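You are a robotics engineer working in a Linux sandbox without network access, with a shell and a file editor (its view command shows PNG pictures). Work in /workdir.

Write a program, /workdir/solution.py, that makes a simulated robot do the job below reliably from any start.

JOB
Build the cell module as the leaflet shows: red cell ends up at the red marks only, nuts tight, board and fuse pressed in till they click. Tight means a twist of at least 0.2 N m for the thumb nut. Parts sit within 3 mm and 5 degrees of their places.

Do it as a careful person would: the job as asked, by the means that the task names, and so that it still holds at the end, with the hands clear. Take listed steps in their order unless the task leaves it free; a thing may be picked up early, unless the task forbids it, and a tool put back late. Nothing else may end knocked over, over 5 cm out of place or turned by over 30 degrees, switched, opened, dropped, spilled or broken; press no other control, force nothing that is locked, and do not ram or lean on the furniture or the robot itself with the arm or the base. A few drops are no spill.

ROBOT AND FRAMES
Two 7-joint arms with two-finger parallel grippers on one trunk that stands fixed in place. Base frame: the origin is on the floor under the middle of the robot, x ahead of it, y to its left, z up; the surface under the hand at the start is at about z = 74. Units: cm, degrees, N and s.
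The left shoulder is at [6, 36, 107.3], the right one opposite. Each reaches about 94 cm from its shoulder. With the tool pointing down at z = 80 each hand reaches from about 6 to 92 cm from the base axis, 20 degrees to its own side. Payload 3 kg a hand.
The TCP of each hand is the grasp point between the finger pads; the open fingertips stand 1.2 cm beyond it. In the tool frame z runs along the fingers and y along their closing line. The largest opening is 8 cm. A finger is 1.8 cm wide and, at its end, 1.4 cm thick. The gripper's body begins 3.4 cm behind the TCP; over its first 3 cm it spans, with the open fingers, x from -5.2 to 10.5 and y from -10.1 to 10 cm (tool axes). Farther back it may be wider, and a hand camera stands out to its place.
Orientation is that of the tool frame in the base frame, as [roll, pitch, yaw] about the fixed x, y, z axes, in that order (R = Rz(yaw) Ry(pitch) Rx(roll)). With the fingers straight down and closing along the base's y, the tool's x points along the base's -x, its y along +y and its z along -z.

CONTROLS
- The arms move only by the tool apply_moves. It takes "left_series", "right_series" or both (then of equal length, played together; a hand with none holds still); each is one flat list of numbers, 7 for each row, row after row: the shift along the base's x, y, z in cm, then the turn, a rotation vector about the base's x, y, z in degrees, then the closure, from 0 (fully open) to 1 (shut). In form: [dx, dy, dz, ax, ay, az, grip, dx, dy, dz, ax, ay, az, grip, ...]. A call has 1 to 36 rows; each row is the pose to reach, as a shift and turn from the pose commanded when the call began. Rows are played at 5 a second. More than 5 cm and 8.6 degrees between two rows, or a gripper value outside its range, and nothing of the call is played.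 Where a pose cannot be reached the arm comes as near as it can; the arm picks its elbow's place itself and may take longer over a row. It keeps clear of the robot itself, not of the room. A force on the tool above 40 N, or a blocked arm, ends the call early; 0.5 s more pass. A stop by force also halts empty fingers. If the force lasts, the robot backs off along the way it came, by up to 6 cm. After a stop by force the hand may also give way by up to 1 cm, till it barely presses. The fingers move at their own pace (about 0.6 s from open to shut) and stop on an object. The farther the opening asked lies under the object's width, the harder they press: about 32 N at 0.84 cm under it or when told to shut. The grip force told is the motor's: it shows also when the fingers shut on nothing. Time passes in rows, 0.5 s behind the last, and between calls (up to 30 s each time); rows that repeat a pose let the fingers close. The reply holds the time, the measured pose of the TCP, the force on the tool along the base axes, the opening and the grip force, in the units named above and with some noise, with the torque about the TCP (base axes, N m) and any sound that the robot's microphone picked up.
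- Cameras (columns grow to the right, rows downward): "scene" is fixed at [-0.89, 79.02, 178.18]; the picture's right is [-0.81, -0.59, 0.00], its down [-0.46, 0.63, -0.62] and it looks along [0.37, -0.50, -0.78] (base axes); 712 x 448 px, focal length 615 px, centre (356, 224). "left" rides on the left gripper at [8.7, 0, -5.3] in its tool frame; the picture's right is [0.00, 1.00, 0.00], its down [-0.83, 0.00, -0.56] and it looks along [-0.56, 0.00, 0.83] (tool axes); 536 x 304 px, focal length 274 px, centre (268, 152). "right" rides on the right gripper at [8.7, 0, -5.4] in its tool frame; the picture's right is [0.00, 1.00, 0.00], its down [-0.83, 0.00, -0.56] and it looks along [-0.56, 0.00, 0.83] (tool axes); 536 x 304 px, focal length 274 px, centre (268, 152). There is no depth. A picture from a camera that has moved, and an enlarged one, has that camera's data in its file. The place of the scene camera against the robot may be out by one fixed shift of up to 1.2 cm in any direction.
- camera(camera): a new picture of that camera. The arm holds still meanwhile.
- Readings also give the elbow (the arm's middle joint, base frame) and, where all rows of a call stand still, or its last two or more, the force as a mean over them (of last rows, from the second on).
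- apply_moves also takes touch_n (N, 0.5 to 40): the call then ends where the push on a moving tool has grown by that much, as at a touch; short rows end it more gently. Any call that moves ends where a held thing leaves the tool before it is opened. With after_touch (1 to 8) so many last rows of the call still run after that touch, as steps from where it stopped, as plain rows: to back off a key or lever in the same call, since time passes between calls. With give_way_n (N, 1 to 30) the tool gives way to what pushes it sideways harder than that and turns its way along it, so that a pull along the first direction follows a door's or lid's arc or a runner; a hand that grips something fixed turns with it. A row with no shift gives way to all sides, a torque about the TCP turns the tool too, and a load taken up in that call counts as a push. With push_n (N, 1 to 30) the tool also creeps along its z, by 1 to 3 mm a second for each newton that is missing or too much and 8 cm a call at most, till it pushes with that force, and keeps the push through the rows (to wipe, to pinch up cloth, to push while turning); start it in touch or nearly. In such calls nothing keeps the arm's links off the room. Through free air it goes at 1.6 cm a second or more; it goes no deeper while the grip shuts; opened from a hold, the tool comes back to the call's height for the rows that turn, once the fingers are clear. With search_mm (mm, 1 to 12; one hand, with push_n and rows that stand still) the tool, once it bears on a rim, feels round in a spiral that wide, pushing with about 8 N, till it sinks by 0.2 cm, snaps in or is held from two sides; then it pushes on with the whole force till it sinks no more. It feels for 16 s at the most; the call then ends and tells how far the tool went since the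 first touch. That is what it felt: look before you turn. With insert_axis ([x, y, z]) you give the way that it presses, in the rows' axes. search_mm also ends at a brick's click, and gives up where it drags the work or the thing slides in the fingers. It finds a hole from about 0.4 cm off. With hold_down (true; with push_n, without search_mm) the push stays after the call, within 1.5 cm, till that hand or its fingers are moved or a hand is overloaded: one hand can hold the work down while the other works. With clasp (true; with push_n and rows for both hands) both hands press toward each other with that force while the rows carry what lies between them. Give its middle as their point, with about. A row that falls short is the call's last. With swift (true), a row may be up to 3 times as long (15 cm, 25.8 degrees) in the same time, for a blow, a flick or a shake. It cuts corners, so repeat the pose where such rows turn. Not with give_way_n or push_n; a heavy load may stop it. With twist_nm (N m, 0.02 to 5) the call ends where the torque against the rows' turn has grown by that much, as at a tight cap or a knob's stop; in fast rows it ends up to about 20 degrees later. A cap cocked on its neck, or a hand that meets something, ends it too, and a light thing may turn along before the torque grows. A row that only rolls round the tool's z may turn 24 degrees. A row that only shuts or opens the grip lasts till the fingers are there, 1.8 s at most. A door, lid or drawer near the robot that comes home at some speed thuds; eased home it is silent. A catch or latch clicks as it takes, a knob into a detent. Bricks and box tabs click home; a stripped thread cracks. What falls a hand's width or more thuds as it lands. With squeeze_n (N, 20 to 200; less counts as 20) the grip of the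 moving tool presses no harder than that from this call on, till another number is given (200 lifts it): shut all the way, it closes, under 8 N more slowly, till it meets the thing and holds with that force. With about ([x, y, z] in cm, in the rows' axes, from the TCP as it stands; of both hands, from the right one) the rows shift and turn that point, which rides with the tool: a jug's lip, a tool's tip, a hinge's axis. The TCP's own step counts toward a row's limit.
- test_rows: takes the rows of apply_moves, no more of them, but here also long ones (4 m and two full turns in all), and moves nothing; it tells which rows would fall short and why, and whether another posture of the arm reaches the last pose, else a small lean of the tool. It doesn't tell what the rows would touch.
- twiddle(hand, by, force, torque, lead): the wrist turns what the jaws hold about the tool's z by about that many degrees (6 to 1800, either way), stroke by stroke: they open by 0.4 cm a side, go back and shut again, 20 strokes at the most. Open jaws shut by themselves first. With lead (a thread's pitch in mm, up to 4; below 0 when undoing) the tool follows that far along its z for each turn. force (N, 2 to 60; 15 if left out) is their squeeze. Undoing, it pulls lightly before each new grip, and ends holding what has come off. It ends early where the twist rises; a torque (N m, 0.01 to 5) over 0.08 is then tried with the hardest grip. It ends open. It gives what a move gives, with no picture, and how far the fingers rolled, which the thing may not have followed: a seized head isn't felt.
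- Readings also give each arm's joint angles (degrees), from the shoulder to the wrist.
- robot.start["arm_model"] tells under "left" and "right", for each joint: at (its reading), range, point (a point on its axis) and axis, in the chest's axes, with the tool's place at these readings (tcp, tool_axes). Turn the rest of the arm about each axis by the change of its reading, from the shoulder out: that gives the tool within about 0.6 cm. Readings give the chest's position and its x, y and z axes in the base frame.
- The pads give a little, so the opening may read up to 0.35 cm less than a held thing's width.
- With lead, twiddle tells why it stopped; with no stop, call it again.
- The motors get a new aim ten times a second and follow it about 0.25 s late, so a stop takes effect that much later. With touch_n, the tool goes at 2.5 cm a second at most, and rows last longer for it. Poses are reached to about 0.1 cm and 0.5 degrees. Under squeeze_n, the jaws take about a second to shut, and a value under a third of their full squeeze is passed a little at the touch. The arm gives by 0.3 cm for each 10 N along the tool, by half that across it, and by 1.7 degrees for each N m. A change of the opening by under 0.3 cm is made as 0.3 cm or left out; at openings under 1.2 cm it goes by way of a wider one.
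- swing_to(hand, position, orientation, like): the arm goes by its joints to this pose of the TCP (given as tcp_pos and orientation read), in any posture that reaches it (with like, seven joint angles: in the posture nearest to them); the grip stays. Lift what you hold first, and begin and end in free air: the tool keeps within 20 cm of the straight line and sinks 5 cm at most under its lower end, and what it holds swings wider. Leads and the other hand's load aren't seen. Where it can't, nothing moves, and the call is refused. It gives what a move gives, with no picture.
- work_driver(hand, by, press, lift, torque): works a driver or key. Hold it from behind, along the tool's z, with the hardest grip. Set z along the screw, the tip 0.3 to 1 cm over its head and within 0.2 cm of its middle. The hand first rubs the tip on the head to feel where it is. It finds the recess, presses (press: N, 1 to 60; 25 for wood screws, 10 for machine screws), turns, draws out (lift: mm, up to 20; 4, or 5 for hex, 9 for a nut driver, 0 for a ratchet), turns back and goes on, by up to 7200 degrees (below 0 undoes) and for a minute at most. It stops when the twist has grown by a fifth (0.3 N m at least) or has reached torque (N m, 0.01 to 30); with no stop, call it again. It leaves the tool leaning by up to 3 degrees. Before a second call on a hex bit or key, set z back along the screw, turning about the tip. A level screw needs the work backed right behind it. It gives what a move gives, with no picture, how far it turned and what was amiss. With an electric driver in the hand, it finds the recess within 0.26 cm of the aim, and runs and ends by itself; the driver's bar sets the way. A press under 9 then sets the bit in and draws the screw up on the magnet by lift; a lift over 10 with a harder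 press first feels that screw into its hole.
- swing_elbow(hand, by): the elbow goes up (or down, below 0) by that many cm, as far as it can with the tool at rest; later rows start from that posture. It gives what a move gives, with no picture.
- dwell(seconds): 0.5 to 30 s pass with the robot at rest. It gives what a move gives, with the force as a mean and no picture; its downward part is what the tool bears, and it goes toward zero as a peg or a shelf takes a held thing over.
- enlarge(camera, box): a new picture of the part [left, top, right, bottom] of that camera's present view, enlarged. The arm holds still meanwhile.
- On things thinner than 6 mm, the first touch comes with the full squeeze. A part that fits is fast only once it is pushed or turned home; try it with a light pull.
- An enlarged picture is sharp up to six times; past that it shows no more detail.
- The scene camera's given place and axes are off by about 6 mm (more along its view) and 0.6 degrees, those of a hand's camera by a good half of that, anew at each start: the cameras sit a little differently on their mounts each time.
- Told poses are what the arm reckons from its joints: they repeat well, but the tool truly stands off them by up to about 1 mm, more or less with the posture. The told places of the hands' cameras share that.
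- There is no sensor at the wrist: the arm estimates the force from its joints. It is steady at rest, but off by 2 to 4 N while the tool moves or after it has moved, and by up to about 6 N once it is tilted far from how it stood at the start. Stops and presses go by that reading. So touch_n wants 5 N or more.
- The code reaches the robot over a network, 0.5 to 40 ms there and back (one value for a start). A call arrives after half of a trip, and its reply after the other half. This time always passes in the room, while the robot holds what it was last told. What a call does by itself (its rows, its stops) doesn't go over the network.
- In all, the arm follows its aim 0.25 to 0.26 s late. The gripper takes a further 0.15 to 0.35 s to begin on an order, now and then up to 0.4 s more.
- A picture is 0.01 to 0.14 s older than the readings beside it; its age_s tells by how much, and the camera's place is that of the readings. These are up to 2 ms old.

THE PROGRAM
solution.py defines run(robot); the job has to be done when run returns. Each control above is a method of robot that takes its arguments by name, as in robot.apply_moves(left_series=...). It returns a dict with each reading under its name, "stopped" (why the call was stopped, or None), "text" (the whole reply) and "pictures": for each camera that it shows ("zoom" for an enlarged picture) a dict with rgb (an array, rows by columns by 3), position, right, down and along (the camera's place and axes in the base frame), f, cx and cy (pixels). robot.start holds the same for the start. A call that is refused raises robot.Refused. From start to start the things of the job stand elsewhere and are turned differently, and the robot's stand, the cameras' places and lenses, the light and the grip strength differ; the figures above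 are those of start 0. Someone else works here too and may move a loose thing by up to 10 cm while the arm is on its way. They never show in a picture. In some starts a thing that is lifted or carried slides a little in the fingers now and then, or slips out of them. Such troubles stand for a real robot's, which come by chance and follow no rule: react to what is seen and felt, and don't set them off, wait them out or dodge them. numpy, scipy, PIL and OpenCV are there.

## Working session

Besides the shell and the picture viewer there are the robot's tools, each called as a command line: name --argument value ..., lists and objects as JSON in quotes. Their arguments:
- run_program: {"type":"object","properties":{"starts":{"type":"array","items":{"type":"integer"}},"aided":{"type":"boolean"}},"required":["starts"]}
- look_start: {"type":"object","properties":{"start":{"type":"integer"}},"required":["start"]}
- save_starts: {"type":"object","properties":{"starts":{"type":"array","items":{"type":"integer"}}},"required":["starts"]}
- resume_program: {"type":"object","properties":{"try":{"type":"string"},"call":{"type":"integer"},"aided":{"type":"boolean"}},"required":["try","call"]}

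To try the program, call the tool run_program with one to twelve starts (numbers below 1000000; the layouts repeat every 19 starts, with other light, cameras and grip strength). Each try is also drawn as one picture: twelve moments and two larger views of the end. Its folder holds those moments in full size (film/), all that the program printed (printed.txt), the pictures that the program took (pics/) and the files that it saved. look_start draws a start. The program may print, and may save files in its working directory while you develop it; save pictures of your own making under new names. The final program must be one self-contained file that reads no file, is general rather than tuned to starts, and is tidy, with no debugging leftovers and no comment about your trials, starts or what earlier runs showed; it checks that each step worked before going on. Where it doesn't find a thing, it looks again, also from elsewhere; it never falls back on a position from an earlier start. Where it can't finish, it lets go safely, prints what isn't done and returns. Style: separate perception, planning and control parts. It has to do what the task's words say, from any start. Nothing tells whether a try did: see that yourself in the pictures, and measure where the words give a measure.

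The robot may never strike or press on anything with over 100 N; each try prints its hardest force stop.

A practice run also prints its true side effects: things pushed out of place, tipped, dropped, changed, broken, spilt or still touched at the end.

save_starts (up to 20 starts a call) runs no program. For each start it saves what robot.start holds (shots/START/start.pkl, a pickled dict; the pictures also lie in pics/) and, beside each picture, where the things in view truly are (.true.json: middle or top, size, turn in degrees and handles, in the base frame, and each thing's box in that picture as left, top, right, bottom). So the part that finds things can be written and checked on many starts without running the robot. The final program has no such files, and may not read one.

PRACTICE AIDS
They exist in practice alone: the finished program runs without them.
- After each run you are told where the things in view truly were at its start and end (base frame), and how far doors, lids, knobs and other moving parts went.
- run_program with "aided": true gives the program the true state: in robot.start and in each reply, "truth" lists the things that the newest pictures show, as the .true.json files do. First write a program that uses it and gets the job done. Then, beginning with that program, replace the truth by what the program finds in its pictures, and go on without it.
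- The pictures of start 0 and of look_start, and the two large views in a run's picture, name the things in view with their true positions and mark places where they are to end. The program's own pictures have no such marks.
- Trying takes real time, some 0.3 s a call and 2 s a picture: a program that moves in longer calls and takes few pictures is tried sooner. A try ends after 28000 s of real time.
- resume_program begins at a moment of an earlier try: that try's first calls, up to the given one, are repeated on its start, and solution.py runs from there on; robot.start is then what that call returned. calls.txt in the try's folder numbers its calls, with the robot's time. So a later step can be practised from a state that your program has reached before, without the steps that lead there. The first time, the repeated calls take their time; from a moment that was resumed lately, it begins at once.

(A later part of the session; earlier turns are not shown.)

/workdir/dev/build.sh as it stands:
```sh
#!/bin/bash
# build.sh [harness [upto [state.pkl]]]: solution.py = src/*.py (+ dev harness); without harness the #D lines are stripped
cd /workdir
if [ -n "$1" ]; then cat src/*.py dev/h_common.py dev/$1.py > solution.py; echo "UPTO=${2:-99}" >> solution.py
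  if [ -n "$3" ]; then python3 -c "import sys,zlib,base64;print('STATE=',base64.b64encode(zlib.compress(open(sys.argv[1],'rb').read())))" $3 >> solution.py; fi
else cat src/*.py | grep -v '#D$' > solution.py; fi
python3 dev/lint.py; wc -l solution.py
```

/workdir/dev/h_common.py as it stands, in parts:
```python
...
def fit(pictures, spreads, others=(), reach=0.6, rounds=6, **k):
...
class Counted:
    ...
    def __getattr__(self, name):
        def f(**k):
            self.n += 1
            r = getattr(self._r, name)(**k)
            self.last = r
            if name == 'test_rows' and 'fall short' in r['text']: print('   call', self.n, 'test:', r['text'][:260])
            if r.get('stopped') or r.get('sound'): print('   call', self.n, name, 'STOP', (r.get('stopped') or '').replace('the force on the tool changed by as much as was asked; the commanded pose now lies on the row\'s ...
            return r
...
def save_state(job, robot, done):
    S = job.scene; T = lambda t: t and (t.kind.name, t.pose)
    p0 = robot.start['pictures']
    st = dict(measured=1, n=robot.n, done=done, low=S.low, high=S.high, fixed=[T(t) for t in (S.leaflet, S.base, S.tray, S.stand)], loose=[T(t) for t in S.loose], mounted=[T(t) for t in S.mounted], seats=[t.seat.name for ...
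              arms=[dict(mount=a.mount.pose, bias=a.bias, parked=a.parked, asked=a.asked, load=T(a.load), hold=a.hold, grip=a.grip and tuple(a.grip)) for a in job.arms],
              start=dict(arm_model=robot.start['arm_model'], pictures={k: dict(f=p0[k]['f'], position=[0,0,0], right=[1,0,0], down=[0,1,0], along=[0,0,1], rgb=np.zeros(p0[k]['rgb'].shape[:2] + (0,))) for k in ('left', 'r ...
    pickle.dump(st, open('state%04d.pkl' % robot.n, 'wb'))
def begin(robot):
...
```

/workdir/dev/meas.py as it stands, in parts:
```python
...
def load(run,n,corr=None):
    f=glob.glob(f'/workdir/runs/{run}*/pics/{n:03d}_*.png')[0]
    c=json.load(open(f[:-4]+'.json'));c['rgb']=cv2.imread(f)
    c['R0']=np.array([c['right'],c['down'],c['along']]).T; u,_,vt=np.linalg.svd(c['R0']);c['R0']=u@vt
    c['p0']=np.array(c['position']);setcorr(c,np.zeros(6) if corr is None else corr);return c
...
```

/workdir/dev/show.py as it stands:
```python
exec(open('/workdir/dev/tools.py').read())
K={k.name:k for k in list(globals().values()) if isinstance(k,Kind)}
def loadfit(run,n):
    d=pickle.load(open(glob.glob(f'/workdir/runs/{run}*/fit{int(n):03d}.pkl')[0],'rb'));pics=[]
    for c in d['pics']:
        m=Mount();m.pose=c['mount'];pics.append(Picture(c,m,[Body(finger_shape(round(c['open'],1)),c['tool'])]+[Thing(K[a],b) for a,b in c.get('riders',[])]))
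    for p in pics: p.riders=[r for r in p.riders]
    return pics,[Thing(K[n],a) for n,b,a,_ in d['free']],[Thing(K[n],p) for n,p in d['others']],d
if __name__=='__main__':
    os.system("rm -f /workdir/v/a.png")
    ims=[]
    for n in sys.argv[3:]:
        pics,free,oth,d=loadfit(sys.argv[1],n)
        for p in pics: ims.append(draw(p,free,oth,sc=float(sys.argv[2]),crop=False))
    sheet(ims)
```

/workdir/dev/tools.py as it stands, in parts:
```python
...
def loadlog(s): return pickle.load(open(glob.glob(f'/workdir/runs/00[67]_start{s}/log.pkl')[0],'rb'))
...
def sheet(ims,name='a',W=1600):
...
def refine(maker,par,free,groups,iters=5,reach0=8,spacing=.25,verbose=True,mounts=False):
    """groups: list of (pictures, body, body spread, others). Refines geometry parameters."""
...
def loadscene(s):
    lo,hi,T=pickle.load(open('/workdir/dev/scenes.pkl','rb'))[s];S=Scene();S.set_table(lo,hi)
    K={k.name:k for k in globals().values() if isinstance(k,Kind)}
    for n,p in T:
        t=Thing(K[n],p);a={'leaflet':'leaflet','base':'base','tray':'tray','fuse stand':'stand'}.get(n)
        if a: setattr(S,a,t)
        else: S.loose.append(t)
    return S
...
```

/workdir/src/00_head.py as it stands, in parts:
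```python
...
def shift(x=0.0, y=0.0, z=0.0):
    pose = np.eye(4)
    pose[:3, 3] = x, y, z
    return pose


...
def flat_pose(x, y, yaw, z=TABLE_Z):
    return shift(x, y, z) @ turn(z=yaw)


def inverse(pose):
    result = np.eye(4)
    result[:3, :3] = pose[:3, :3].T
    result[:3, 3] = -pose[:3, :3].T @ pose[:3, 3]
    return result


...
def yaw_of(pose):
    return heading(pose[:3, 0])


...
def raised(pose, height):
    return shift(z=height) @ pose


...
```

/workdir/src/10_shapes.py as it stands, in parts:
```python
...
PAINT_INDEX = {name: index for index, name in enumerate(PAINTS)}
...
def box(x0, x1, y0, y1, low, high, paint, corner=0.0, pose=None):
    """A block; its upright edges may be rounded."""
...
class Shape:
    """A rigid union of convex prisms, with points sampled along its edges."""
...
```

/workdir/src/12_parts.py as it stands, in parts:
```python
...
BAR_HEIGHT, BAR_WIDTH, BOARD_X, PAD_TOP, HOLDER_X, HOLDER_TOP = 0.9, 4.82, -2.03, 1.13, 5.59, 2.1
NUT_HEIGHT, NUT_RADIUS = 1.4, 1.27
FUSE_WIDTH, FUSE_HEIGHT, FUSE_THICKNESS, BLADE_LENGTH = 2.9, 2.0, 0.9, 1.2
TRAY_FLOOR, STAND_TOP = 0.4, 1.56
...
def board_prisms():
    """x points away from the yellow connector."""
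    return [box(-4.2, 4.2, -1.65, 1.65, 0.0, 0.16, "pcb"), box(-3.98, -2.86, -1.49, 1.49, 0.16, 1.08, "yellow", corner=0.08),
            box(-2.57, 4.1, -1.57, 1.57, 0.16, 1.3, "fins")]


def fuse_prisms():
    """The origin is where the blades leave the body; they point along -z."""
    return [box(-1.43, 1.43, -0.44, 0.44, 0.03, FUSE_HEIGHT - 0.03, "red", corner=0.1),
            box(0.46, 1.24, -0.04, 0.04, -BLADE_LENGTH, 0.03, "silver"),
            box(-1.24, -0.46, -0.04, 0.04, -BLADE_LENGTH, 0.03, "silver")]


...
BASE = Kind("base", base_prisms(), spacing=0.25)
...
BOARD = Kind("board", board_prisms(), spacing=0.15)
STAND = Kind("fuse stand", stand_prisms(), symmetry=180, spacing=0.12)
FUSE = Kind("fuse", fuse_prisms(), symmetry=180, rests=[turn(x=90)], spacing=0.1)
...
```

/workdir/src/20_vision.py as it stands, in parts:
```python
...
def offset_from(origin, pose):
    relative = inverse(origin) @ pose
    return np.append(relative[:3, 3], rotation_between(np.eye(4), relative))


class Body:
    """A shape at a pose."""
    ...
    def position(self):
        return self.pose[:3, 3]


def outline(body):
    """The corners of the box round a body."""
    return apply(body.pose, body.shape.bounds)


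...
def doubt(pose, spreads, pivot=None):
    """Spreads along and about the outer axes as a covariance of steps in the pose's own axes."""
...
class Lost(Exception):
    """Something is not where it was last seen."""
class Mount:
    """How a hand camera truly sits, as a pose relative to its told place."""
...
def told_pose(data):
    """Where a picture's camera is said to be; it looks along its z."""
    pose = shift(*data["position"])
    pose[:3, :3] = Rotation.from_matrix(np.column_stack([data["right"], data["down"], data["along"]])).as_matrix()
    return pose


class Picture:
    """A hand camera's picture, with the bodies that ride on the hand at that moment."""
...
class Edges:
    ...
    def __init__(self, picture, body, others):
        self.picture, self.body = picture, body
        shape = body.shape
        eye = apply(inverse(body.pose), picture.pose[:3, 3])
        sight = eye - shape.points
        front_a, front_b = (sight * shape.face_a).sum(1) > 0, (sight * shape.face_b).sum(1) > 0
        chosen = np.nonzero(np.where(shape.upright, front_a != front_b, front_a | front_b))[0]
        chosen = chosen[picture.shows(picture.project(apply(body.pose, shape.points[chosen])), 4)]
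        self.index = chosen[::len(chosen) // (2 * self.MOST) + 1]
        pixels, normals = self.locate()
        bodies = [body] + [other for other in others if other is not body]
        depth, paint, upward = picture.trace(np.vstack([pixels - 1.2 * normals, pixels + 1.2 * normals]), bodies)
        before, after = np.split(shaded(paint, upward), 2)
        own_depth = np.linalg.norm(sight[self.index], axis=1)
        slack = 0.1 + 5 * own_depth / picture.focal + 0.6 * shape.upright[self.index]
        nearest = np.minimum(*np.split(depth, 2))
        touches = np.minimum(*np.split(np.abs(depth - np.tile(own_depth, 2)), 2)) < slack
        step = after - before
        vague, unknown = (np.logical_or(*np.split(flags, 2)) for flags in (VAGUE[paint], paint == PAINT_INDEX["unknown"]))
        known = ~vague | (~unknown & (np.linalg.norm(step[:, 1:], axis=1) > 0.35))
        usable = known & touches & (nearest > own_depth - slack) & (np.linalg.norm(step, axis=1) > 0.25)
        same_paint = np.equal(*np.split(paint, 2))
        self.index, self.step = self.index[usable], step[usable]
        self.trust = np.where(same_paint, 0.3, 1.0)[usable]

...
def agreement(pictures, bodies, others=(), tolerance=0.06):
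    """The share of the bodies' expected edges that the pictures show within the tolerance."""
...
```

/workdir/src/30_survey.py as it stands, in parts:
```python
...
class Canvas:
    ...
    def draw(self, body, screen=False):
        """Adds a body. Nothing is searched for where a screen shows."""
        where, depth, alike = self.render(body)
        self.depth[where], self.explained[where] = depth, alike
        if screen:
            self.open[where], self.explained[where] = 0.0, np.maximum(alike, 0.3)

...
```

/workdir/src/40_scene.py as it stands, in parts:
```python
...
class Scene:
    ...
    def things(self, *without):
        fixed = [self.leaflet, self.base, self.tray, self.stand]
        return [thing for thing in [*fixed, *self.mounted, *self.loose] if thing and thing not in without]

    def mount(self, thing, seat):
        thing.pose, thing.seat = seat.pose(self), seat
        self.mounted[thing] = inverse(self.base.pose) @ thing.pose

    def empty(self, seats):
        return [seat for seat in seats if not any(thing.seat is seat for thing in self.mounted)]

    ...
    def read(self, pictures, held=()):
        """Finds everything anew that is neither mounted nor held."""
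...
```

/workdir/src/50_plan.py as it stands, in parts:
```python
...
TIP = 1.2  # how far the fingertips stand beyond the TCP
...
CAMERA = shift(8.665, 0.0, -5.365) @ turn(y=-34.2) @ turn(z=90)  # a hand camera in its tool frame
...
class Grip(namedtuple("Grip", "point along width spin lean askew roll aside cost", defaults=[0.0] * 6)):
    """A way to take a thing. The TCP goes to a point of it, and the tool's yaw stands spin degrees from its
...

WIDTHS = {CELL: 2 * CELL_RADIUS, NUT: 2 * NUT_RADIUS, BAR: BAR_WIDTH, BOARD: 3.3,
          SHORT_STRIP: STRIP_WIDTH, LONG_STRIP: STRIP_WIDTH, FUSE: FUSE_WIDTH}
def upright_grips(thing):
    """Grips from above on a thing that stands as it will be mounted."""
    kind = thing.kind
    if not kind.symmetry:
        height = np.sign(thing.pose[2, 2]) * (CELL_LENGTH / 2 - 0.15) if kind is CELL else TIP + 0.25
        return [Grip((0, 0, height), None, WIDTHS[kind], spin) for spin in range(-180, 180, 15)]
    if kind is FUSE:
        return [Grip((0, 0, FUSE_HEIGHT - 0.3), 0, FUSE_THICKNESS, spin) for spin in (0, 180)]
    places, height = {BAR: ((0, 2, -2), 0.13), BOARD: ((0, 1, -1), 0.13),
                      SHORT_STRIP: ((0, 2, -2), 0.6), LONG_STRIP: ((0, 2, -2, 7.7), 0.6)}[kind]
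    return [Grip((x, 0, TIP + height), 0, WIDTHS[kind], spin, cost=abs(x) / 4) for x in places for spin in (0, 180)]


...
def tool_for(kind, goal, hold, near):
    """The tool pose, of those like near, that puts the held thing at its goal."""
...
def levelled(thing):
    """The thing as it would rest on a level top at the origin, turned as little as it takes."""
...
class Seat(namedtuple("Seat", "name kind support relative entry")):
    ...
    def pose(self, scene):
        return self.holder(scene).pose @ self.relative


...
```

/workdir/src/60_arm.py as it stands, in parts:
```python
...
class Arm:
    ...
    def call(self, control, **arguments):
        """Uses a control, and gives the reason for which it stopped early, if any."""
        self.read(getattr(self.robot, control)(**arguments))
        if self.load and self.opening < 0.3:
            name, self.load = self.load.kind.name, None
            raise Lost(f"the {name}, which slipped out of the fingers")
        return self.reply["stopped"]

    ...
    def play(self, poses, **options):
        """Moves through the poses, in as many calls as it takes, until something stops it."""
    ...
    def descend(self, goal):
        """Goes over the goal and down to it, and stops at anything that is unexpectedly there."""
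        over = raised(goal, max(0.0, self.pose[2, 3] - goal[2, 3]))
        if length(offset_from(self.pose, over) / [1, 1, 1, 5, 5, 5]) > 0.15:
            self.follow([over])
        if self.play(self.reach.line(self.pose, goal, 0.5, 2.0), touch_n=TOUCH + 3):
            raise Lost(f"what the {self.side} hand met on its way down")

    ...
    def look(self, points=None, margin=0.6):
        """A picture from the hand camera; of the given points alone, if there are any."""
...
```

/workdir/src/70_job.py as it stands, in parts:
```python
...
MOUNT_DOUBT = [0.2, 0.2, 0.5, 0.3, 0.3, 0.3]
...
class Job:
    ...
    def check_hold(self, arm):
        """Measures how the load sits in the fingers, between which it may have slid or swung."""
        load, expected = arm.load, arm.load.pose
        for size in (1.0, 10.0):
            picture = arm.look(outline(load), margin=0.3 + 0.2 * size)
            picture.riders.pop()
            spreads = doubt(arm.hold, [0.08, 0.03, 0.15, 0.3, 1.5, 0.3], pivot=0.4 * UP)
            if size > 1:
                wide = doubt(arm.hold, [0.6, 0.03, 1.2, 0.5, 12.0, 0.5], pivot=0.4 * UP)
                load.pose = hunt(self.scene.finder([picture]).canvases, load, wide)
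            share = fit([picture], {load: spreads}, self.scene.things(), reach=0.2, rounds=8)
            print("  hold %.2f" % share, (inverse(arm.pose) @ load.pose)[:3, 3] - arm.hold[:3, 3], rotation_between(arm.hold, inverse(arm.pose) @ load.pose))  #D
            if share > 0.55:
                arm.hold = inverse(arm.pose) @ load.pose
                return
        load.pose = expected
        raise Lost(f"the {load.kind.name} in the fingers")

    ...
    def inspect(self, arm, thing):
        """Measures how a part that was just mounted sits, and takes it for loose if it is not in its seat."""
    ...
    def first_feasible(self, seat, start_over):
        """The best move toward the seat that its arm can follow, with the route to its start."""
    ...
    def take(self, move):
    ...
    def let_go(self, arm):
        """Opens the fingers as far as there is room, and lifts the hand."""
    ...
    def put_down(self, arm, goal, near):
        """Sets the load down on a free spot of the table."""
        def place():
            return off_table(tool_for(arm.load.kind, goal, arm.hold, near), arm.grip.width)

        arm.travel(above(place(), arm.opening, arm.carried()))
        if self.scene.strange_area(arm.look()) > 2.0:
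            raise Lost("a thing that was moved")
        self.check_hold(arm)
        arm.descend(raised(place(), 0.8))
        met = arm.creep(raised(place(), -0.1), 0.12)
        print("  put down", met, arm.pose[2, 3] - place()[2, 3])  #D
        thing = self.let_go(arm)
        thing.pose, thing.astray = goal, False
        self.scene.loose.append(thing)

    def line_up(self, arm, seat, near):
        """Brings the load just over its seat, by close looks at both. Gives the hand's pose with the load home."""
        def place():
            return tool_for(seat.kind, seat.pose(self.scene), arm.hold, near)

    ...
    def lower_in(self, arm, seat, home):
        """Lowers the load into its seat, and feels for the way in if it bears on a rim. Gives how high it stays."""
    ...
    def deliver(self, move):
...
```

```bash
cd /workdir; cat > dev/t_ref.py <<'EOF'
import sys;sys.argv=['x'];__name__='x'
exec(open('/workdir/dev/show.py').read())
import inspect
dfl=lambda f:{k:v.default for k,v in inspect.signature(f).parameters.items()}
st=pickle.load(open('/workdir/shots/13/start.pkl','rb'));bias=(told_pose(st['pictures']['right'])@inverse(CAMERA))[:3,3]-st['right_tcp_pos']
log,tr=loadlog(13);m=Mount();P=lambda c:Picture({**c,'position':np.array(c['position'])-bias},m)
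pics=[P(c) for t,sd,c,_ in log if sd=='right'];B=Body(BASE.shape,flat_pose(*tr[0]['centre'][:2],tr[0]['yaw']))
for r in(.6,.1): print(fit(pics,{B:[.05,.05,.02,.05,.05,1],m:MOUNT_DOUBT},reach=r,rounds=6),offset_from(np.eye(4),m.pose))
L=pickle.load(open('/workdir/runs/008_start13/log.pkl','rb'));V=lambda tag:[P(c) for t,s,c in L if t==tag]
S=loadscene(13);get=lambda k:[t for t in S.things() if t.kind is k][0]
def board(hl=4.2,hw=1.7,t=.16,y0=-3.98,y1=-2.86,yw=1.49,yh=1.08,f0=-2.57,f1=4.2,fw=1.7,fh=1.3):
    return [box(-hl,hl,-hw,hw,0.0,t,"pcb"),box(y0,y1,-yw,yw,t,yh,"yellow",corner=0.08),box(f0,f1,-fw,fw,t,fh,"fins")]
def fuse(hw=1.43,ht=.44,lo=.03,hi=1.97,b0=.46,b1=1.24,bl=1.2):
    return [box(-hw,hw,-ht,ht,lo,hi,"red",corner=0.1),box(b0,b1,-.04,.04,-bl,lo,"silver"),box(-b1,-b0,-.04,.04,-bl,lo,"silver")]
def stand(hl=2.49,hw=1.97,t=.35,wl=1.97,w0=.21,w1=.88,top=1.56):
    return [box(-hl,hl,-hw,hw,0,t,"black"),box(-wl,wl,w0,w1,t,top,"black"),box(-wl,wl,-w1,-w0,t,top,"black")]
ims=[]
for tag,k,f,fixed in(('board',BOARD,board,()),('fuse',FUSE,fuse,('lo',)),('stand',STAND,stand,())):
    b=get(k);par=dfl(f);b.shape=Shape(f(),.1);b.pose=shift(*b.position[:2],74)@levelled(b);ps=V(tag)
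    sp=doubt(b.pose,[.3,.3,.004,.01,.01,2]);fit(ps,{b:sp},reach=.4,rounds=8)
    G=[(ps,b,np.sqrt(np.diag(sp)),[])]
    if k is BOARD:
        pics,free,oth,d=loadfit('028_start9',1);free[0].pose=flat_pose(64.6,-31.3,yaw_of(free[0].pose));G.append((pics,free[0],[.1,.1,.004,.01,.01,1],oth))
    refine(f,par,[k for k in par if k not in fixed],G,reach0=6,iters=6,spacing=.1);print([(g[1].position,agreement(g[0],[g[1]])) for g in G])
    ims+=[draw(p,[g[1]],sc=1.1) for g in G for p in g[0]]
sheet(ims,W=1400)
EOF
python3 dev/t_ref.py
```

```text
0.8411668484187568 [-0.128 -0.357 -0.301 -0.174  0.1    0.31 ]
0.8417121046892039 [-0.133 -0.372 -0.285 -0.19   0.105  0.327]
{'hl': 4.166, 'hw': 1.695, 't': 0.124, 'y0': -4.009, 'y1': -2.893, 'yw': 1.388, 'yh': 1.013, 'f0': -2.583, 'f1': 4.166, 'fw': 1.668, 'fh': 1.241} med err 0.39
[(array([ 62.499, -18.24 ,  74.002]), np.float64(0.7219711113294683)), (array([ 64.664, -31.176,  73.999]), np.float64(0.6041613151810943))]
{'hw': 1.434, 'ht': 0.385, 'lo': 0.03, 'hi': 1.945, 'b0': 0.451, 'b1': 1.251, 'bl': 1.105} med err 0.46
[(array([ 73.126, -33.531,  74.406]), np.float64(0.9313593539703902))]
{'hl': 2.487, 'hw': 1.975, 't': 0.308, 'wl': 1.969, 'w0': 0.206, 'w1': 0.887, 'top': 1.511} med err 0.44
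[(array([ 64.996, -33.884,  73.965]), np.float64(0.8311433005690637))]
```

View /workdir/v/a.png

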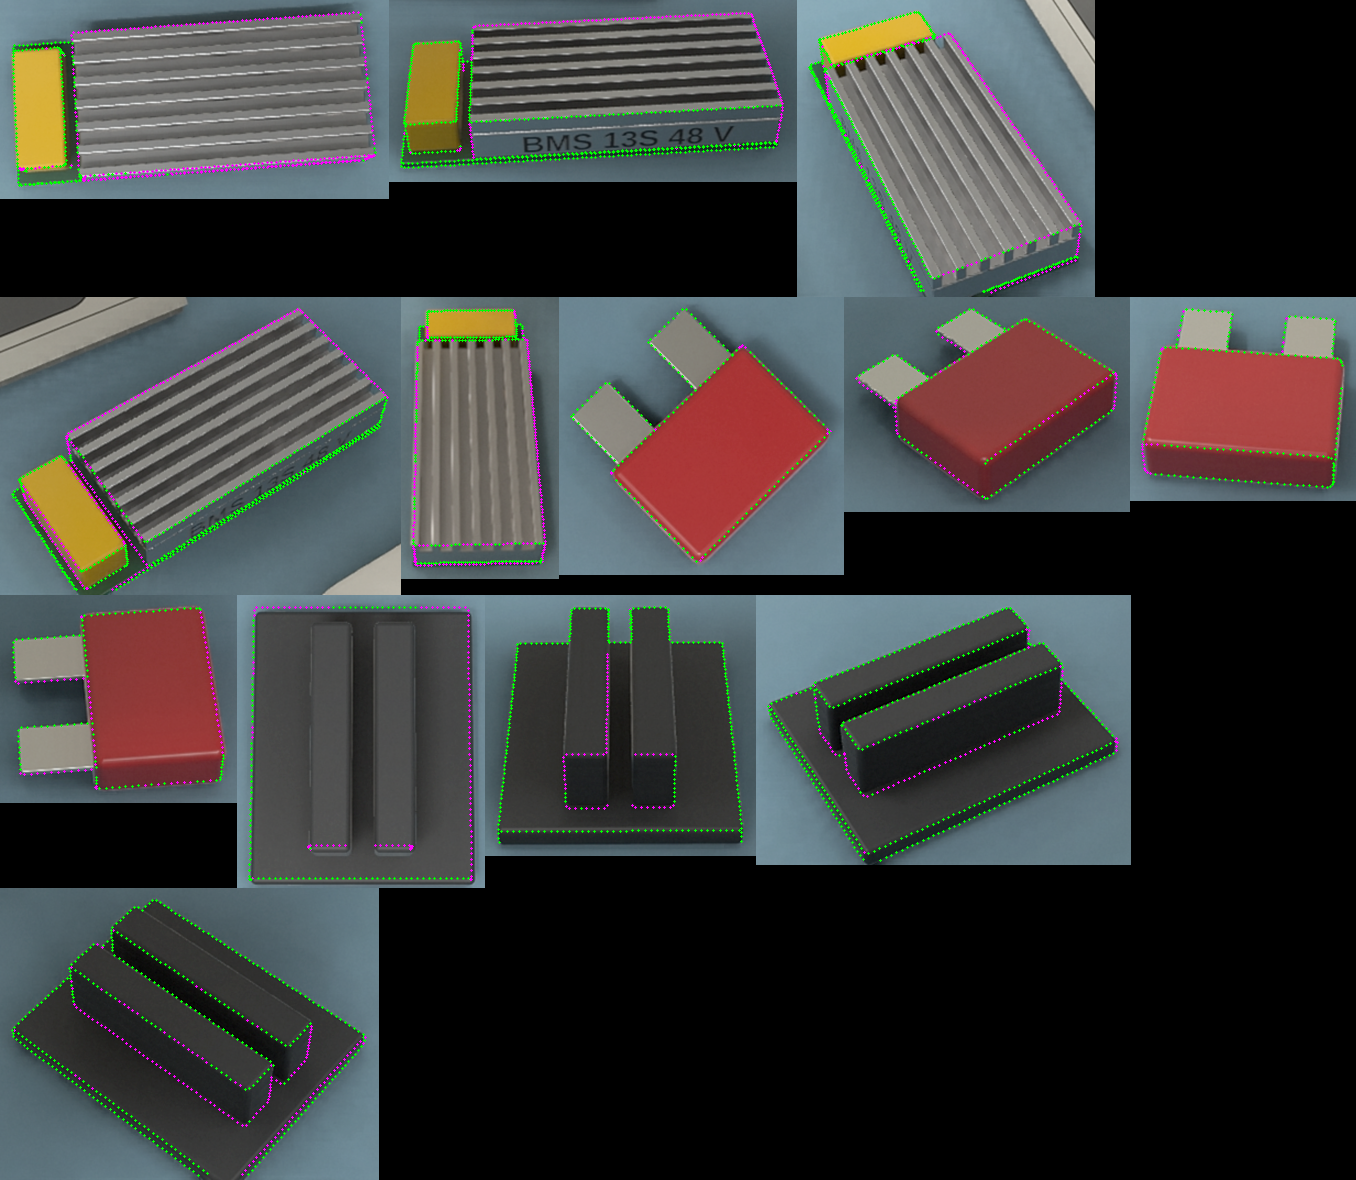

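```bash
cd /workdir; python3 - <<'EOF'
p='src/12_parts.py';s=open(p).read()
s=s.replace('''    return [box(-4.2, 4.2, -1.65, 1.65, 0.0, 0.16, "pcb"), box(-3.98, -2.86, -1.49, 1.49, 0.16, 1.08, "yellow", corner=0.08),
            box(-2.57, 4.1, -1.57, 1.57, 0.16, 1.3, "fins")]''','''    half = BOARD_WIDTH / 2
    return [box(-4.19, 4.19, -half, half, 0.0, 0.16, "pcb"), box(-2.58, 4.19, -half, half, 0.16, BOARD_HEIGHT, "fins"),
            box(-4.01, -2.89, -1.39, 1.39, 0.16, 1.07, "yellow", corner=0.08)]''')
s=s.replace("NUT_HEIGHT, NUT_RADIUS = 1.4, 1.27","NUT_HEIGHT, NUT_RADIUS, BOARD_HEIGHT, BOARD_WIDTH = 1.4, 1.27, 1.3, 3.4")
s=s.replace("= 2.9, 2.0, 0.9, 1.2","= 2.9, 2.0, 0.9, 1.1").replace("box(-1.43, 1.43, -0.44, 0.44,","box(-1.44, 1.44, -0.43, 0.43,")
open(p,'w').write(s)
p='src/50_plan.py';s=open(p).read()
s=s.replace("BOARD: 3.3,","BOARD: BOARD_WIDTH,")
open(p,'w').write(s)
p='src/20_vision.py';s=open(p).read()
s=s.replace('''        step = after - before
''','''        step = after - before
        step[np.logical_or(*np.split(paint == PAINT_INDEX["fins"], 2)), 0] = 0.0  # bare metal may be of any brightness
''')
open(p,'w').write(s)
EOF
cat > dev/refit.py <<'EOF'
# refit.py RUN scale n...: repeats saved fits with the present models
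import sys;A=sys.argv[1:];sys.argv=['x'];__name__='x'
exec(open('/workdir/dev/show.py').read());os.system("rm -f /workdir/v/a.png")
ims=[]
for n in A[2:]:
    pics,free,oth,d=loadfit(A[0],n)
    for b,f in zip(free,d['free']): b.pose=f[1]
    sh=fit(pics,{b:f[3] for b,f in zip(free,d['free'])},oth,d['reach'],8)
    print(n,'%.2f'%sh,[(b.kind.name,b.position,offset_from(f[1],b.pose)) for b,f in zip(free,d['free'])][-1])
    ims+=[draw(p,free,oth,sc=float(A[1]),crop=False) for p in pics]
sheet(ims,W=1300)
EOF
python3 dev/refit.py 028_start9 1.2 1 2
```

```text
1 0.63 ('board', array([ 64.667, -31.185,  73.949]), array([-0.01 ,  0.178,  0.007, -0.03 , -0.04 ,  1.655]))
2 0.54 ('board', array([ 59.93 , -33.029,  86.041]), array([-0.007,  0.002,  0.029, -0.056,  0.002, -0.048]))
```

View /workdir/v/a.png

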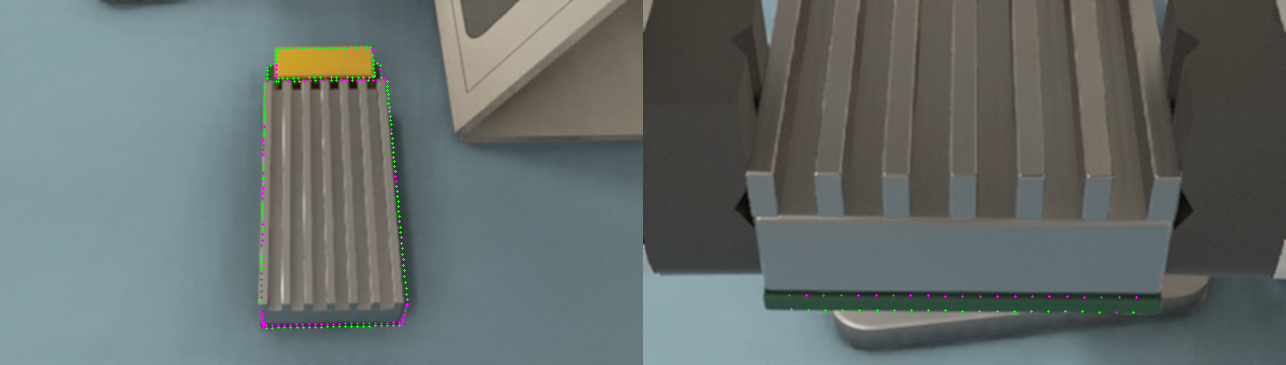

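```bash
cd /workdir; python3 - <<'EOF'
p='src/12_parts.py';s=open(p).read()
s=s.replace("0.0, 0.16, \"pcb\"), box(-2.58, 4.19, -half, half, 0.16,","0.0, 0.19, \"pcb\"), box(-2.58, 4.19, -half, half, 0.19,").replace("1.39, 0.16, 1.07","1.39, 0.19, 1.07")
open(p,'w').write(s)
p='src/50_plan.py';s=open(p).read()
s=s.replace('''    return [Grip((x, 0, TIP + height), 0, WIDTHS[kind], spin, cost=abs(x) / 4) for x in places for spin in (0, 180)]''',
'''    plain_end = 1.0 if kind is BOARD else 0.0  # the camera measures the board best by its connector
    return [Grip((x, 0, TIP + height), 0, WIDTHS[kind], spin, cost=abs(x) / 4 + cost)
            for x in places for spin, cost in ((0, 0.0), (180, plain_end))]''')
open(p,'w').write(s)
p='src/70_job.py';s=open(p).read()
s=s.replace('''        """Measures how the load sits in the fingers, between which it may have slid or swung."""''','''        """Measures how the load sits in the fingers, between which it may have slid or swung. Tells whether that worked."""''')
s=s.replace('''                arm.hold = inverse(arm.pose) @ load.pose
                return
        load.pose = expected
        raise Lost(f"the {load.kind.name} in the fingers")''','''                arm.hold = inverse(arm.pose) @ load.pose
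                return True
        load.pose = expected
        return False''')
s=s.replace('''        self.check_hold(arm)
        arm.descend(raised(place(), 0.8))
''','''        seen = self.check_hold(arm)
        arm.descend(raised(place(), 0.8 if seen else 4.0))
''')
s=s.replace("thing.pose, thing.astray = goal, False","thing.pose, thing.astray = goal, not seen")
s=s.replace('''        self.check_hold(arm)
        arm.descend(raised(place(), seat.entry + 0.6))''','''        if not self.check_hold(arm):
            raise Lost(f"the {seat.kind.name} in the fingers")
        arm.descend(raised(place(), seat.entry + 0.6))''')
open(p,'w').write(s)
EOF
dev/build.sh h3 99 runs/026_start9/state0638.pkl
```

```text
2005 solution.py
```

resume_program --try "026_start9" --call 638 --aided true

```text
start 9: the program crashed; ended at 1121 s after 67 calls; force stops 0; side effects: none; picture: runs/029_start9/film.png
truly, at the start (base frame, cm): battery base middle [60.4, -12.4, 79.4], turned -82.0 degrees; battery cell middle [53.6, 27.3, 77.5], turned 33.0 degrees; battery cell middle [49.0, 10.9, 77.9], turned 142.0 degrees; battery cell middle [63.9, 12.3, 77.9], turned -171.0 degrees; battery cell middle [53.6, 15.3, 77.9], turned -124.0 degrees; battery cell middle [46.1, 31.9, 77.5], turned 157.0 degrees; battery cell middle [59.3, 7.8, 77.9], turned -30.0 degrees; battery cell middle [54.3, 7.3, 77.9], turned 17.0 degrees; battery cell middle [59.6, 31.1, 77.5], turned 133.0 degrees; battery cell middle [49.4, 6.9, 77.9], turned 111.0 degrees; battery cell middle [64.3, 8.3, 77.9], turned 158.0 degrees; battery cell middle [54.0, 11.3, 77.9], turned -155.0 degrees; battery cell middle [48.6, 14.8, 77.9], turned -108.0 degrees; battery cell middle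 [58.2, 19.8, 77.9], turned -61.0 degrees; long contact strip middle [42.2, -22.9, 74.7], turned 98.0 degrees; short contact strip middle [46.5, -41.0, 74.7], turned 131.0 degrees
truly, at the end (base frame, cm): battery base middle [60.5, -12.4, 79.4], turned -83.0 degrees; battery cell middle [57.6, -5.2, 78.2], turned -20.0 degrees; battery cell middle [58.5, -12.7, 78.2], turned 134.0 degrees; battery cell middle [59.5, -20.1, 78.2], turned 167.0 degrees; battery cell middle [59.1, -17.6, 78.2], turned -52.0 degrees; battery cell middle [58.2, -10.2, 78.2], turned 10.0 degrees; battery cell middle [57.8, -7.7, 78.2], turned -161.0 degrees; battery cell middle [58.8, -15.1, 78.2], turned -130.0 degrees; long contact strip middle [58.6, -12.7, 81.8], turned -83.0 degrees; short contact strip middle [62.2, -10.9, 81.8], turned 97.0 degrees; clamp bar middle [60.5, -12.4, 83.6], turned -83.0 degrees; thumb nut middle [61.8, -22.5, 84.1], turned -129.0 degrees; protection board middle [60.3, -10.4, 84.4], turned -83.0 degrees; fuse middle [78.1, -49.7, 74.4], turned 82.0 degrees; module leaflet middle [77.9, -9.0, 87.3], turned -90.0 degrees; cell holder middle [56.3, 13.6, 74.7], turned -85.0 degrees
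 the commanded pose now lies on the row's line, as far along as the tool got", 'time_s': 1106.9, 'stopped in row 4 (right hand)': "the force on the tool changed by as much as was asked; the commanded pose now lies on the row's line, as far along as the tool got"}) [('clamp ', [60.5, -12.4, 83.6], -83.0, 0, [82.5, 84.6]), ('protec', [60.3, -10.4, 84.5], -83.0, 0, [83.8, 85.2]), ('fuse', [78.1, -49.7, 74.4], 82.0, 90, [74.0, 74.9])]
8 (array([0.03, 0.04, 0.13]), [-3.2, 0.1, 7.5], 3.33, {'stopped': None, 'time_s': 1109.1}) [('clamp ', [60.5, -12.4, 83.6], -83.0, 0, [82.5, 84.6]), ('protec', [60.3, -10.4, 84.5], -83.0, 0, [83.8, 85.2]), ('fuse', [78.1, -49.7, 74.4], 82.0, 90, [74.0, 74.9])]
14 (array([0.05, 0.05, 0.11]), [-5.3, -1.1, 12.7], 3.33, {'stopped': None, 'time_s': 1111.2}) [('clamp ', [60.5, -12.4, 83.6], -83.0, 0, [82.5, 84.6]), ('protec', [60.3, -10.4, 84.5], -83.0, 0, [83.8, 85.1]), ('fuse', [78.1, -49.7, 74.4], 82.0, 90, [74.0, 74.9])]
20 (array([ 0.03, -0.01,  0.  ]), [-7.7, -2.0, 18.3], 3.33, {'stopped': None, 'time_s': 1113.4, 'heard': 'snap'}) [('clamp ', [60.5, -12.4, 83.6], -83.0, 0, [82.5, 84.6]), ('protec', [60.3, -10.4, 84.4], -83.0, 0, [83.7, 85.0]), ('fuse', [78.1, -49.7, 74.4], 82.0, 90, [74.0, 74.9])]
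26 (array([ 0.04,  0.  , -0.01]), [-9.9, -3.1, 24.7], 3.33, {'stopped': None, 'time_s': 1115.5}) [('clamp ', [60.5, -12.4, 83.6], -83.0, 0, [82.5, 84.6]), ('protec', [60.3, -10.4, 84.4], -83.0, 0, [83.7, 85.0]), ('fuse', [78.1, -49.7, 74.4], 82.0, 90, [74.0, 74.9])]
30 (array([ 0.06,  0.03, -0.18]), [-11.4, -3.3, 26.4], 3.36, {'stopped': None, 'time_s': 1117.7}) [('clamp ', [60.5, -12.4, 83.6], -83.0, 0, [82.5, 84.6]), ('protec', [60.3, -10.4, 84.4], -83.0, 0, [83.7, 85.0]), ('fuse', [78.1, -49.7, 74.4], 82.0, 90, [74.0, 74.9])]
Traceback (most recent call last):
  File "solution.py", line 2002, in run
    thing=job.let_go(arm);job.scene.mount(thing,seat);job.inspect(arm,thing);print(tr(arm))
  File "solution.py", line 1832, in let_go
    arm.follow([raised(arm.pose, 1.5), above(arm.pose, arm.opening)])
    ~~~~~~~~~~^^^^^^^^^^^^^^^^^^^^^^^^^^^^^^^^^^^^^^^^^^^^^^^^^^^^^^^
  File "solution.py", line 1553, in follow
    raise Lost(f"the way of the {self.side} arm ({stopped})")
<run_path>.Lost: the way of the right arm (None)
```

```bash
cd /workdir; cat runs/029_start9/printed.txt | cut -c1-420
```

```text
  [1]  look board 1 strange 0.0 share 0.63 [ 0.18 -0.01  0.01] [ 64.67 -31.2   73.95] 0
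  gripped right 3.36 [3.2 0.  1.2] (0, 3.4, 180, 0, 0, 0, 0.0, 1.0633333333333335) [-0.06  0.03 -0.  ]
  [2]  hold 0.33 [-0.01 -0.   -0.02] [-0.09  0.01  0.07]
  [3]  hold 0.00 [ 2.05 -0.11 -3.41] [  0.65 -48.91   0.63]
  put down False -0.057275580629081446
  [4]  look board 3 strange 0.0 share 0.57 [ 0.03 -0.04  0.05] [ 60.03 -33.04  74.05] 1
  gripped right 3.33 [0.  0.  1.3] (0, 3.4, 180, 0.0, 0.0, 0.0, 0.0, 1.0) [ 0.04 -0.02  0.05]
  [5]  place clamp bar 2 0.82 [ 0.03  0.08 -0.05 -0.    0.02 -0.01]
  [6]  hold 1.00 [-0.01  0.    0.11] [ 0.09 -1.2  -0.1 ]
call 687 [('clamp ', [60.5, -12.4, 83.6], -83.0, 0, [82.5, 84.6]), ('protec', [60.2, -10.4, 85.3], -83.0, 0, [84.6, 86.0]), ('fuse', [78.1, -49.7, 74.4], 82.0, 90, [74.0, 74.9])]
   call 690 apply_moves STOP stopped in row 4 (right hand): touch | sound None
  seat True 0.15 [-1.3, 1.3, 1.4] [0.02 0.03]
(array([0.02, 0.03, 0.15]), [-1.3, 1.3, 1.4], 3.33, {'stopped': "stopped in row 4 (right hand): the force on the tool changed by as much as was asked; the commanded pose now lies on the row's line, as far along as the tool got", 'time_s': 1106.9, 'stopped in row 4 (right hand)': "the force on the tool changed by as much as was asked; the commanded pose now lies on the row's line, as far along as the tool got"}) [('cl
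8 (array([0.03, 0.04, 0.13]), [-3.2, 0.1, 7.5], 3.33, {'stopped': None, 'time_s': 1109.1}) [('clamp ', [60.5, -12.4, 83.6], -83.0, 0, [82.5, 84.6]), ('protec', [60.3, -10.4, 84.5], -83.0, 0, [83.8, 85.2]), ('fuse', [78.1, -49.7, 74.4], 82.0, 90, [74.0, 74.9])]
14 (array([0.05, 0.05, 0.11]), [-5.3, -1.1, 12.7], 3.33, {'stopped': None, 'time_s': 1111.2}) [('clamp ', [60.5, -12.4, 83.6], -83.0, 0, [82.5, 84.6]), ('protec', [60.3, -10.4, 84.5], -83.0, 0, [83.8, 85.1]), ('fuse', [78.1, -49.7, 74.4], 82.0, 90, [74.0, 74.9])]
20 (array([ 0.03, -0.01,  0.  ]), [-7.7, -2.0, 18.3], 3.33, {'stopped': None, 'time_s': 1113.4, 'heard': 'snap'}) [('clamp ', [60.5, -12.4, 83.6], -83.0, 0, [82.5, 84.6]), ('protec', [60.3, -10.4, 84.4], -83.0, 0, [83.7, 85.0]), ('fuse', [78.1, -49.7, 74.4], 82.0, 90, [74.0, 74.9])]
26 (array([ 0.04,  0.  , -0.01]), [-9.9, -3.1, 24.7], 3.33, {'stopped': None, 'time_s': 1115.5}) [('clamp ', [60.5, -12.4, 83.6], -83.0, 0, [82.5, 84.6]), ('protec', [60.3, -10.4, 84.4], -83.0, 0, [83.7, 85.0]), ('fuse', [78.1, -49.7, 74.4], 82.0, 90, [74.0, 74.9])]
30 (array([ 0.06,  0.03, -0.18]), [-11.4, -3.3, 26.4], 3.36, {'stopped': None, 'time_s': 1117.7}) [('clamp ', [60.5, -12.4, 83.6], -83.0, 0, [82.5, 84.6]), ('protec', [60.3, -10.4, 84.4], -83.0, 0, [83.7, 85.0]), ('fuse', [78.1, -49.7, 74.4], 82.0, 90, [74.0, 74.9])]
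Traceback (most recent call last):
  File "solution.py", line 2002, in run
    thing=job.let_go(arm);job.scene.mount(thing,seat);job.inspect(arm,thing);print(tr(arm))
  File "solution.py", line 1832, in let_go
    arm.follow([raised(arm.pose, 1.5), above(arm.pose, arm.opening)])
    ~~~~~~~~~~^^^^^^^^^^^^^^^^^^^^^^^^^^^^^^^^^^^^^^^^^^^^^^^^^^^^^^^
  File "solution.py", line 1553, in follow
    raise Lost(f"the way of the {self.side} arm ({stopped})")
<run_path>.Lost: the way of the right arm (None)
```

```bash
cd /workdir; sed -i "s/r.get('sound')/r.get('heard')/g" dev/h_common.py; cat > dev/h3.py <<'EOF'
def run(robot):
    robot,job,done=begin(robot)
    def tr(arm):
        robot.camera(camera=arm.side); return [(t['name'][:6],t['centre'],t['yaw'],t['tilt'],t['foot_top_z']) for t in robot.last.get('truth',[]) if t['name'] in('protection board','fuse')]
    def st(arm): return arm.pose[:3,3]-home[:3,3],arm.reply[arm.side+'_wrist_force'],arm.opening,arm.reply.get('heard')
    seat=job.scene.empty(job.seats)[0];arm=job.arms[1];home=tool_for(seat.kind, seat.pose(job.scene), arm.hold, arm.pose)
    job.lower_in(arm,seat,home);print(st(arm))
    arm.play([arm.pose]*10,push_n=24,insert_axis=[0,0,-1.0]);print('push',st(arm));print(arm.reply['text'][-300:])
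    arm.call('dwell',seconds=1.0);print('dwell',st(arm))
    arm.play([arm.pose]*2);print('still',st(arm))
    for k in range(4):
        arm.play([raised(arm.pose,0.2)]*2);print('up',st(arm))
        if arm.reply[arm.side+'_wrist_force'][2]<3: break
    thing=job.let_go(arm);job.scene.mount(thing,seat);job.inspect(arm,thing);print(tr(arm))
    save_state(job,robot,0);print('call',robot.n)
    seat=job.scene.empty(job.seats)[0]
    move=job.first_feasible(seat,False);arm=move.arm
    while move.seat is not seat:
        job.take(move);job.deliver(move);move=job.first_feasible(seat,False);arm=move.arm
    job.take(move);home=job.line_up(arm,seat,move.place);save_state(job,robot,0);print('call',robot.n,tr(arm));arm.look(outline(arm.load),1.5)
    job.lower_in(arm,seat,home);print(st(arm),tr(arm));arm.look(outline(arm.load),1.5)
    for f in (8,14,20):
        arm.play([arm.pose]*8,push_n=f,insert_axis=[0,0,-1.0]);print(f,st(arm),tr(arm))
        if arm.reply.get('heard'): break
    arm.look(outline(arm.load),1.5)
EOF
dev/build.sh h3 99 runs/029_start9/state0686.pkl; ls runs/029_start9
```

```text
2012 solution.py
calls.txt
film
film.png
fit001.pkl
fit002.pkl
fit003.pkl
fit004.pkl
fit005.pkl
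fit006.pkl
pics
printed.txt
solution.py
state0687.pklTraceback (most recent call last):
  File "<string>", line 1, in <module>
    import sys,zlib,base64;print('STATE=',base64.b64encode(zlib.compress(open(sys.argv[1],'rb').read())))
                                                                         ~~~~^^^^^^^^^^^^^^^^^^
FileNotFoundError: [Errno 2] No such file or directory: 'runs/029_start9/state0686.pkl'
```

```bash
cd /workdir; dev/build.sh h3 99 runs/029_start9/state0687.pkl
```

```text
2013 solution.py
```

resume_program --try "029_start9" --call 687 --aided true

```text
start 9: the program ran to its end; ended at 1203 s after 79 calls; force stops 0; side effects: pack fuse is still touched; picture: runs/030_start9/film.png
truly, at the start (base frame, cm): battery base middle [60.4, -12.4, 79.4], turned -82.0 degrees; battery cell middle [53.6, 27.3, 77.5], turned 33.0 degrees; battery cell middle [49.0, 10.9, 77.9], turned 142.0 degrees; battery cell middle [63.9, 12.3, 77.9], turned -171.0 degrees; battery cell middle [53.6, 15.3, 77.9], turned -124.0 degrees; battery cell middle [46.1, 31.9, 77.5], turned 157.0 degrees; battery cell middle [59.3, 7.8, 77.9], turned -30.0 degrees; battery cell middle [54.3, 7.3, 77.9], turned 17.0 degrees; battery cell middle [59.6, 31.1, 77.5], turned 133.0 degrees; battery cell middle [49.4, 6.9, 77.9], turned 111.0 degrees; battery cell middle [64.3, 8.3, 77.9], turned 158.0 degrees; battery cell middle [54.0, 11.3, 77.9], turned -155.0 degrees; battery cell middle [48.6, 14.8, 77.9], turned -108.0 degrees; battery cell middle [58.2, 19.8, 77.9], turned -61.0 degrees; long contact strip middle [42.2, -22.9, 74.7], turned 98.0 degrees; short contact strip middle [46.5, -41.0, 74.7], turned 131.0 degrees
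truly, at the end (base frame, cm): battery base middle [60.5, -12.4, 79.4], turned -83.0 degrees; battery cell middle [57.6, -5.2, 78.2], turned -20.0 degrees; battery cell middle [58.5, -12.7, 78.2], turned 134.0 degrees; battery cell middle [59.5, -20.1, 78.2], turned 167.0 degrees; battery cell middle [59.1, -17.6, 78.2], turned -52.0 degrees; battery cell middle [58.2, -10.2, 78.2], turned 10.0 degrees; battery cell middle [57.8, -7.7, 78.2], turned -161.0 degrees; battery cell middle [58.8, -15.1, 78.2], turned -130.0 degrees; battery cell middle [63.0, -17.1, 78.2], turned -83.0 degrees; long contact strip middle [58.6, -12.7, 81.8], turned -83.0 degrees; clamp bar middle [60.5, -12.4, 83.6], turned -83.0 degrees; thumb nut middle [61.8, -22.5, 84.1], turned -129.0 degrees; thumb nut middle [59.1, -2.3, 84.1], turned -102.0 degrees; protection board middle [60.3, -10.4, 84.4], turned -83.0 degrees; fuse middle [61.4, -17.9, 85.0], turned -82.0 degrees; module leaflet middle [77.9, -9.0, 87.3], turned -90.0 degrees
3, -0.01,  0.24]), [-9.4, -2.6, 22.9], 3.33, 'snap')
er_force: 28.1
right_joint angles: [7.5, 28.3, 18.2, 115.6, -14.5, 38.7, -62.3]
right_elbow: [27.4, -30.59, 131.42]
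right joints allow a turn about the tool's z of: [220.0, -170.0]
chest position: [-0.06, 0.0, 107.29]
chest axes: [[1.0, 0.0, 0.0006], [0.0, 1.0, 0.0], [-0.0006, 0.0, 1.0]]
heard: snap
dwell (array([ 0.04, -0.01,  0.24]), [-9.2, -2.5, 22.8], 3.33, None)
still (array([ 0.04, -0.01,  0.24]), [-9.0, -2.5, 22.7], 3.33, None)
up (array([ 0.04, -0.01,  0.24]), [-8.8, -2.2, 20.7], 3.33, None)
up (array([0.05, 0.  , 0.24]), [-7.5, -1.4, 16.7], 3.33, None)
up (array([0.05, 0.  , 0.24]), [-5.6, -0.4, 12.1], 3.33, None)
up (array([0.05, 0.  , 0.24]), [-3.6, 0.7, 6.5], 3.33, None)
  [1]  inspect 2 0.41 [-0.02  0.05 -0.03 -0.38 -0.51 -0.07]
[('protec', [60.3, -10.4, 84.4], -83.0, 0, [83.7, 85.0]), ('fuse', [78.1, -49.7, 74.4], 82.0, 90, [74.0, 74.9])]
call 705
  [2]  look fuse 2 strange 1.3 share 0.87 [-0.02  0.05 -0.05] [ 78.22 -49.18  74.41] 91
  gripped right 2.83 [0.  0.  1.6] (2, 2.9, 180, 0, 0, 0, 0.0, 0.0) [0.03 0.03 0.02]
  [3]  hold 0.60 [-0.01  0.01 -0.06] [ 0.11  1.46 -0.11]
  put down False -0.007359167900077068
  [4]  look fuse 2 strange 0.0 share 0.91 [-0.    0.09 -0.04] [ 54.   -32.91  74.39] 91
  gripped right 2.83 [0.  0.  1.8] (2, 2.9, 0, 50, 0.0, 0.0, 0.0, 0.0) [ 0.02 -0.   -0.02]
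  [5]  place clamp bar 1 0.62 [-0.04  0.07 -0.02 -0.    0.01  0.05]
  [6]  hold 0.98 [ 0.1  -0.   -0.02] [ 0.   -1.52 -0.  ]
call 753 [('protec', [60.3, -10.4, 84.4], -83.0, 0, [83.7, 85.0]), ('fuse', [61.2, -17.9, 86.5], -82.0, 0, [84.9, 88.0])]
   call 757 apply_moves STOP stopped in row 6 (right hand): touch | sound None
  seat True 0.50 [-0.4, 1.6, 1.4] [ 0.08 -0.03]
(array([ 0.08, -0.03,  0.5 ]), [-0.4, 1.6, 1.4], 2.83, None) [('protec', [60.3, -10.4, 84.4], -83.0, 0, [83.7, 85.0]), ('fuse', [61.3, -17.9, 85.6], -82.0, 1, [84.0, 87.1])]
8 (array([ 0.09, -0.05,  0.49]), [-1.1, 0.4, 7.9], 2.83, None) [('protec', [60.3, -10.4, 84.4], -83.0, 0, [83.7, 85.0]), ('fuse', [61.4, -17.9, 85.6], -82.0, 0, [84.0, 87.1])]
14 (array([ 0.07, -0.08,  0.39]), [-3.0, 0.3, 15.0], 2.83, None) [('protec', [60.3, -10.4, 84.4], -83.0, 0, [83.7, 85.0]), ('fuse', [61.4, -17.9, 85.5], -82.0, 0, [83.9, 87.0])]
   call 764 apply_moves STOP  | sound snap
20 (array([ 0.09, -0.06, -0.01]), [-3.2, 1.2, 20.4], 2.83, 'snap') [('protec', [60.3, -10.4, 84.4], -83.0, 0, [83.7, 85.0]), ('fuse', [61.4, -17.9, 85.0], -82.0, 0, [83.5, 86.6])]
```

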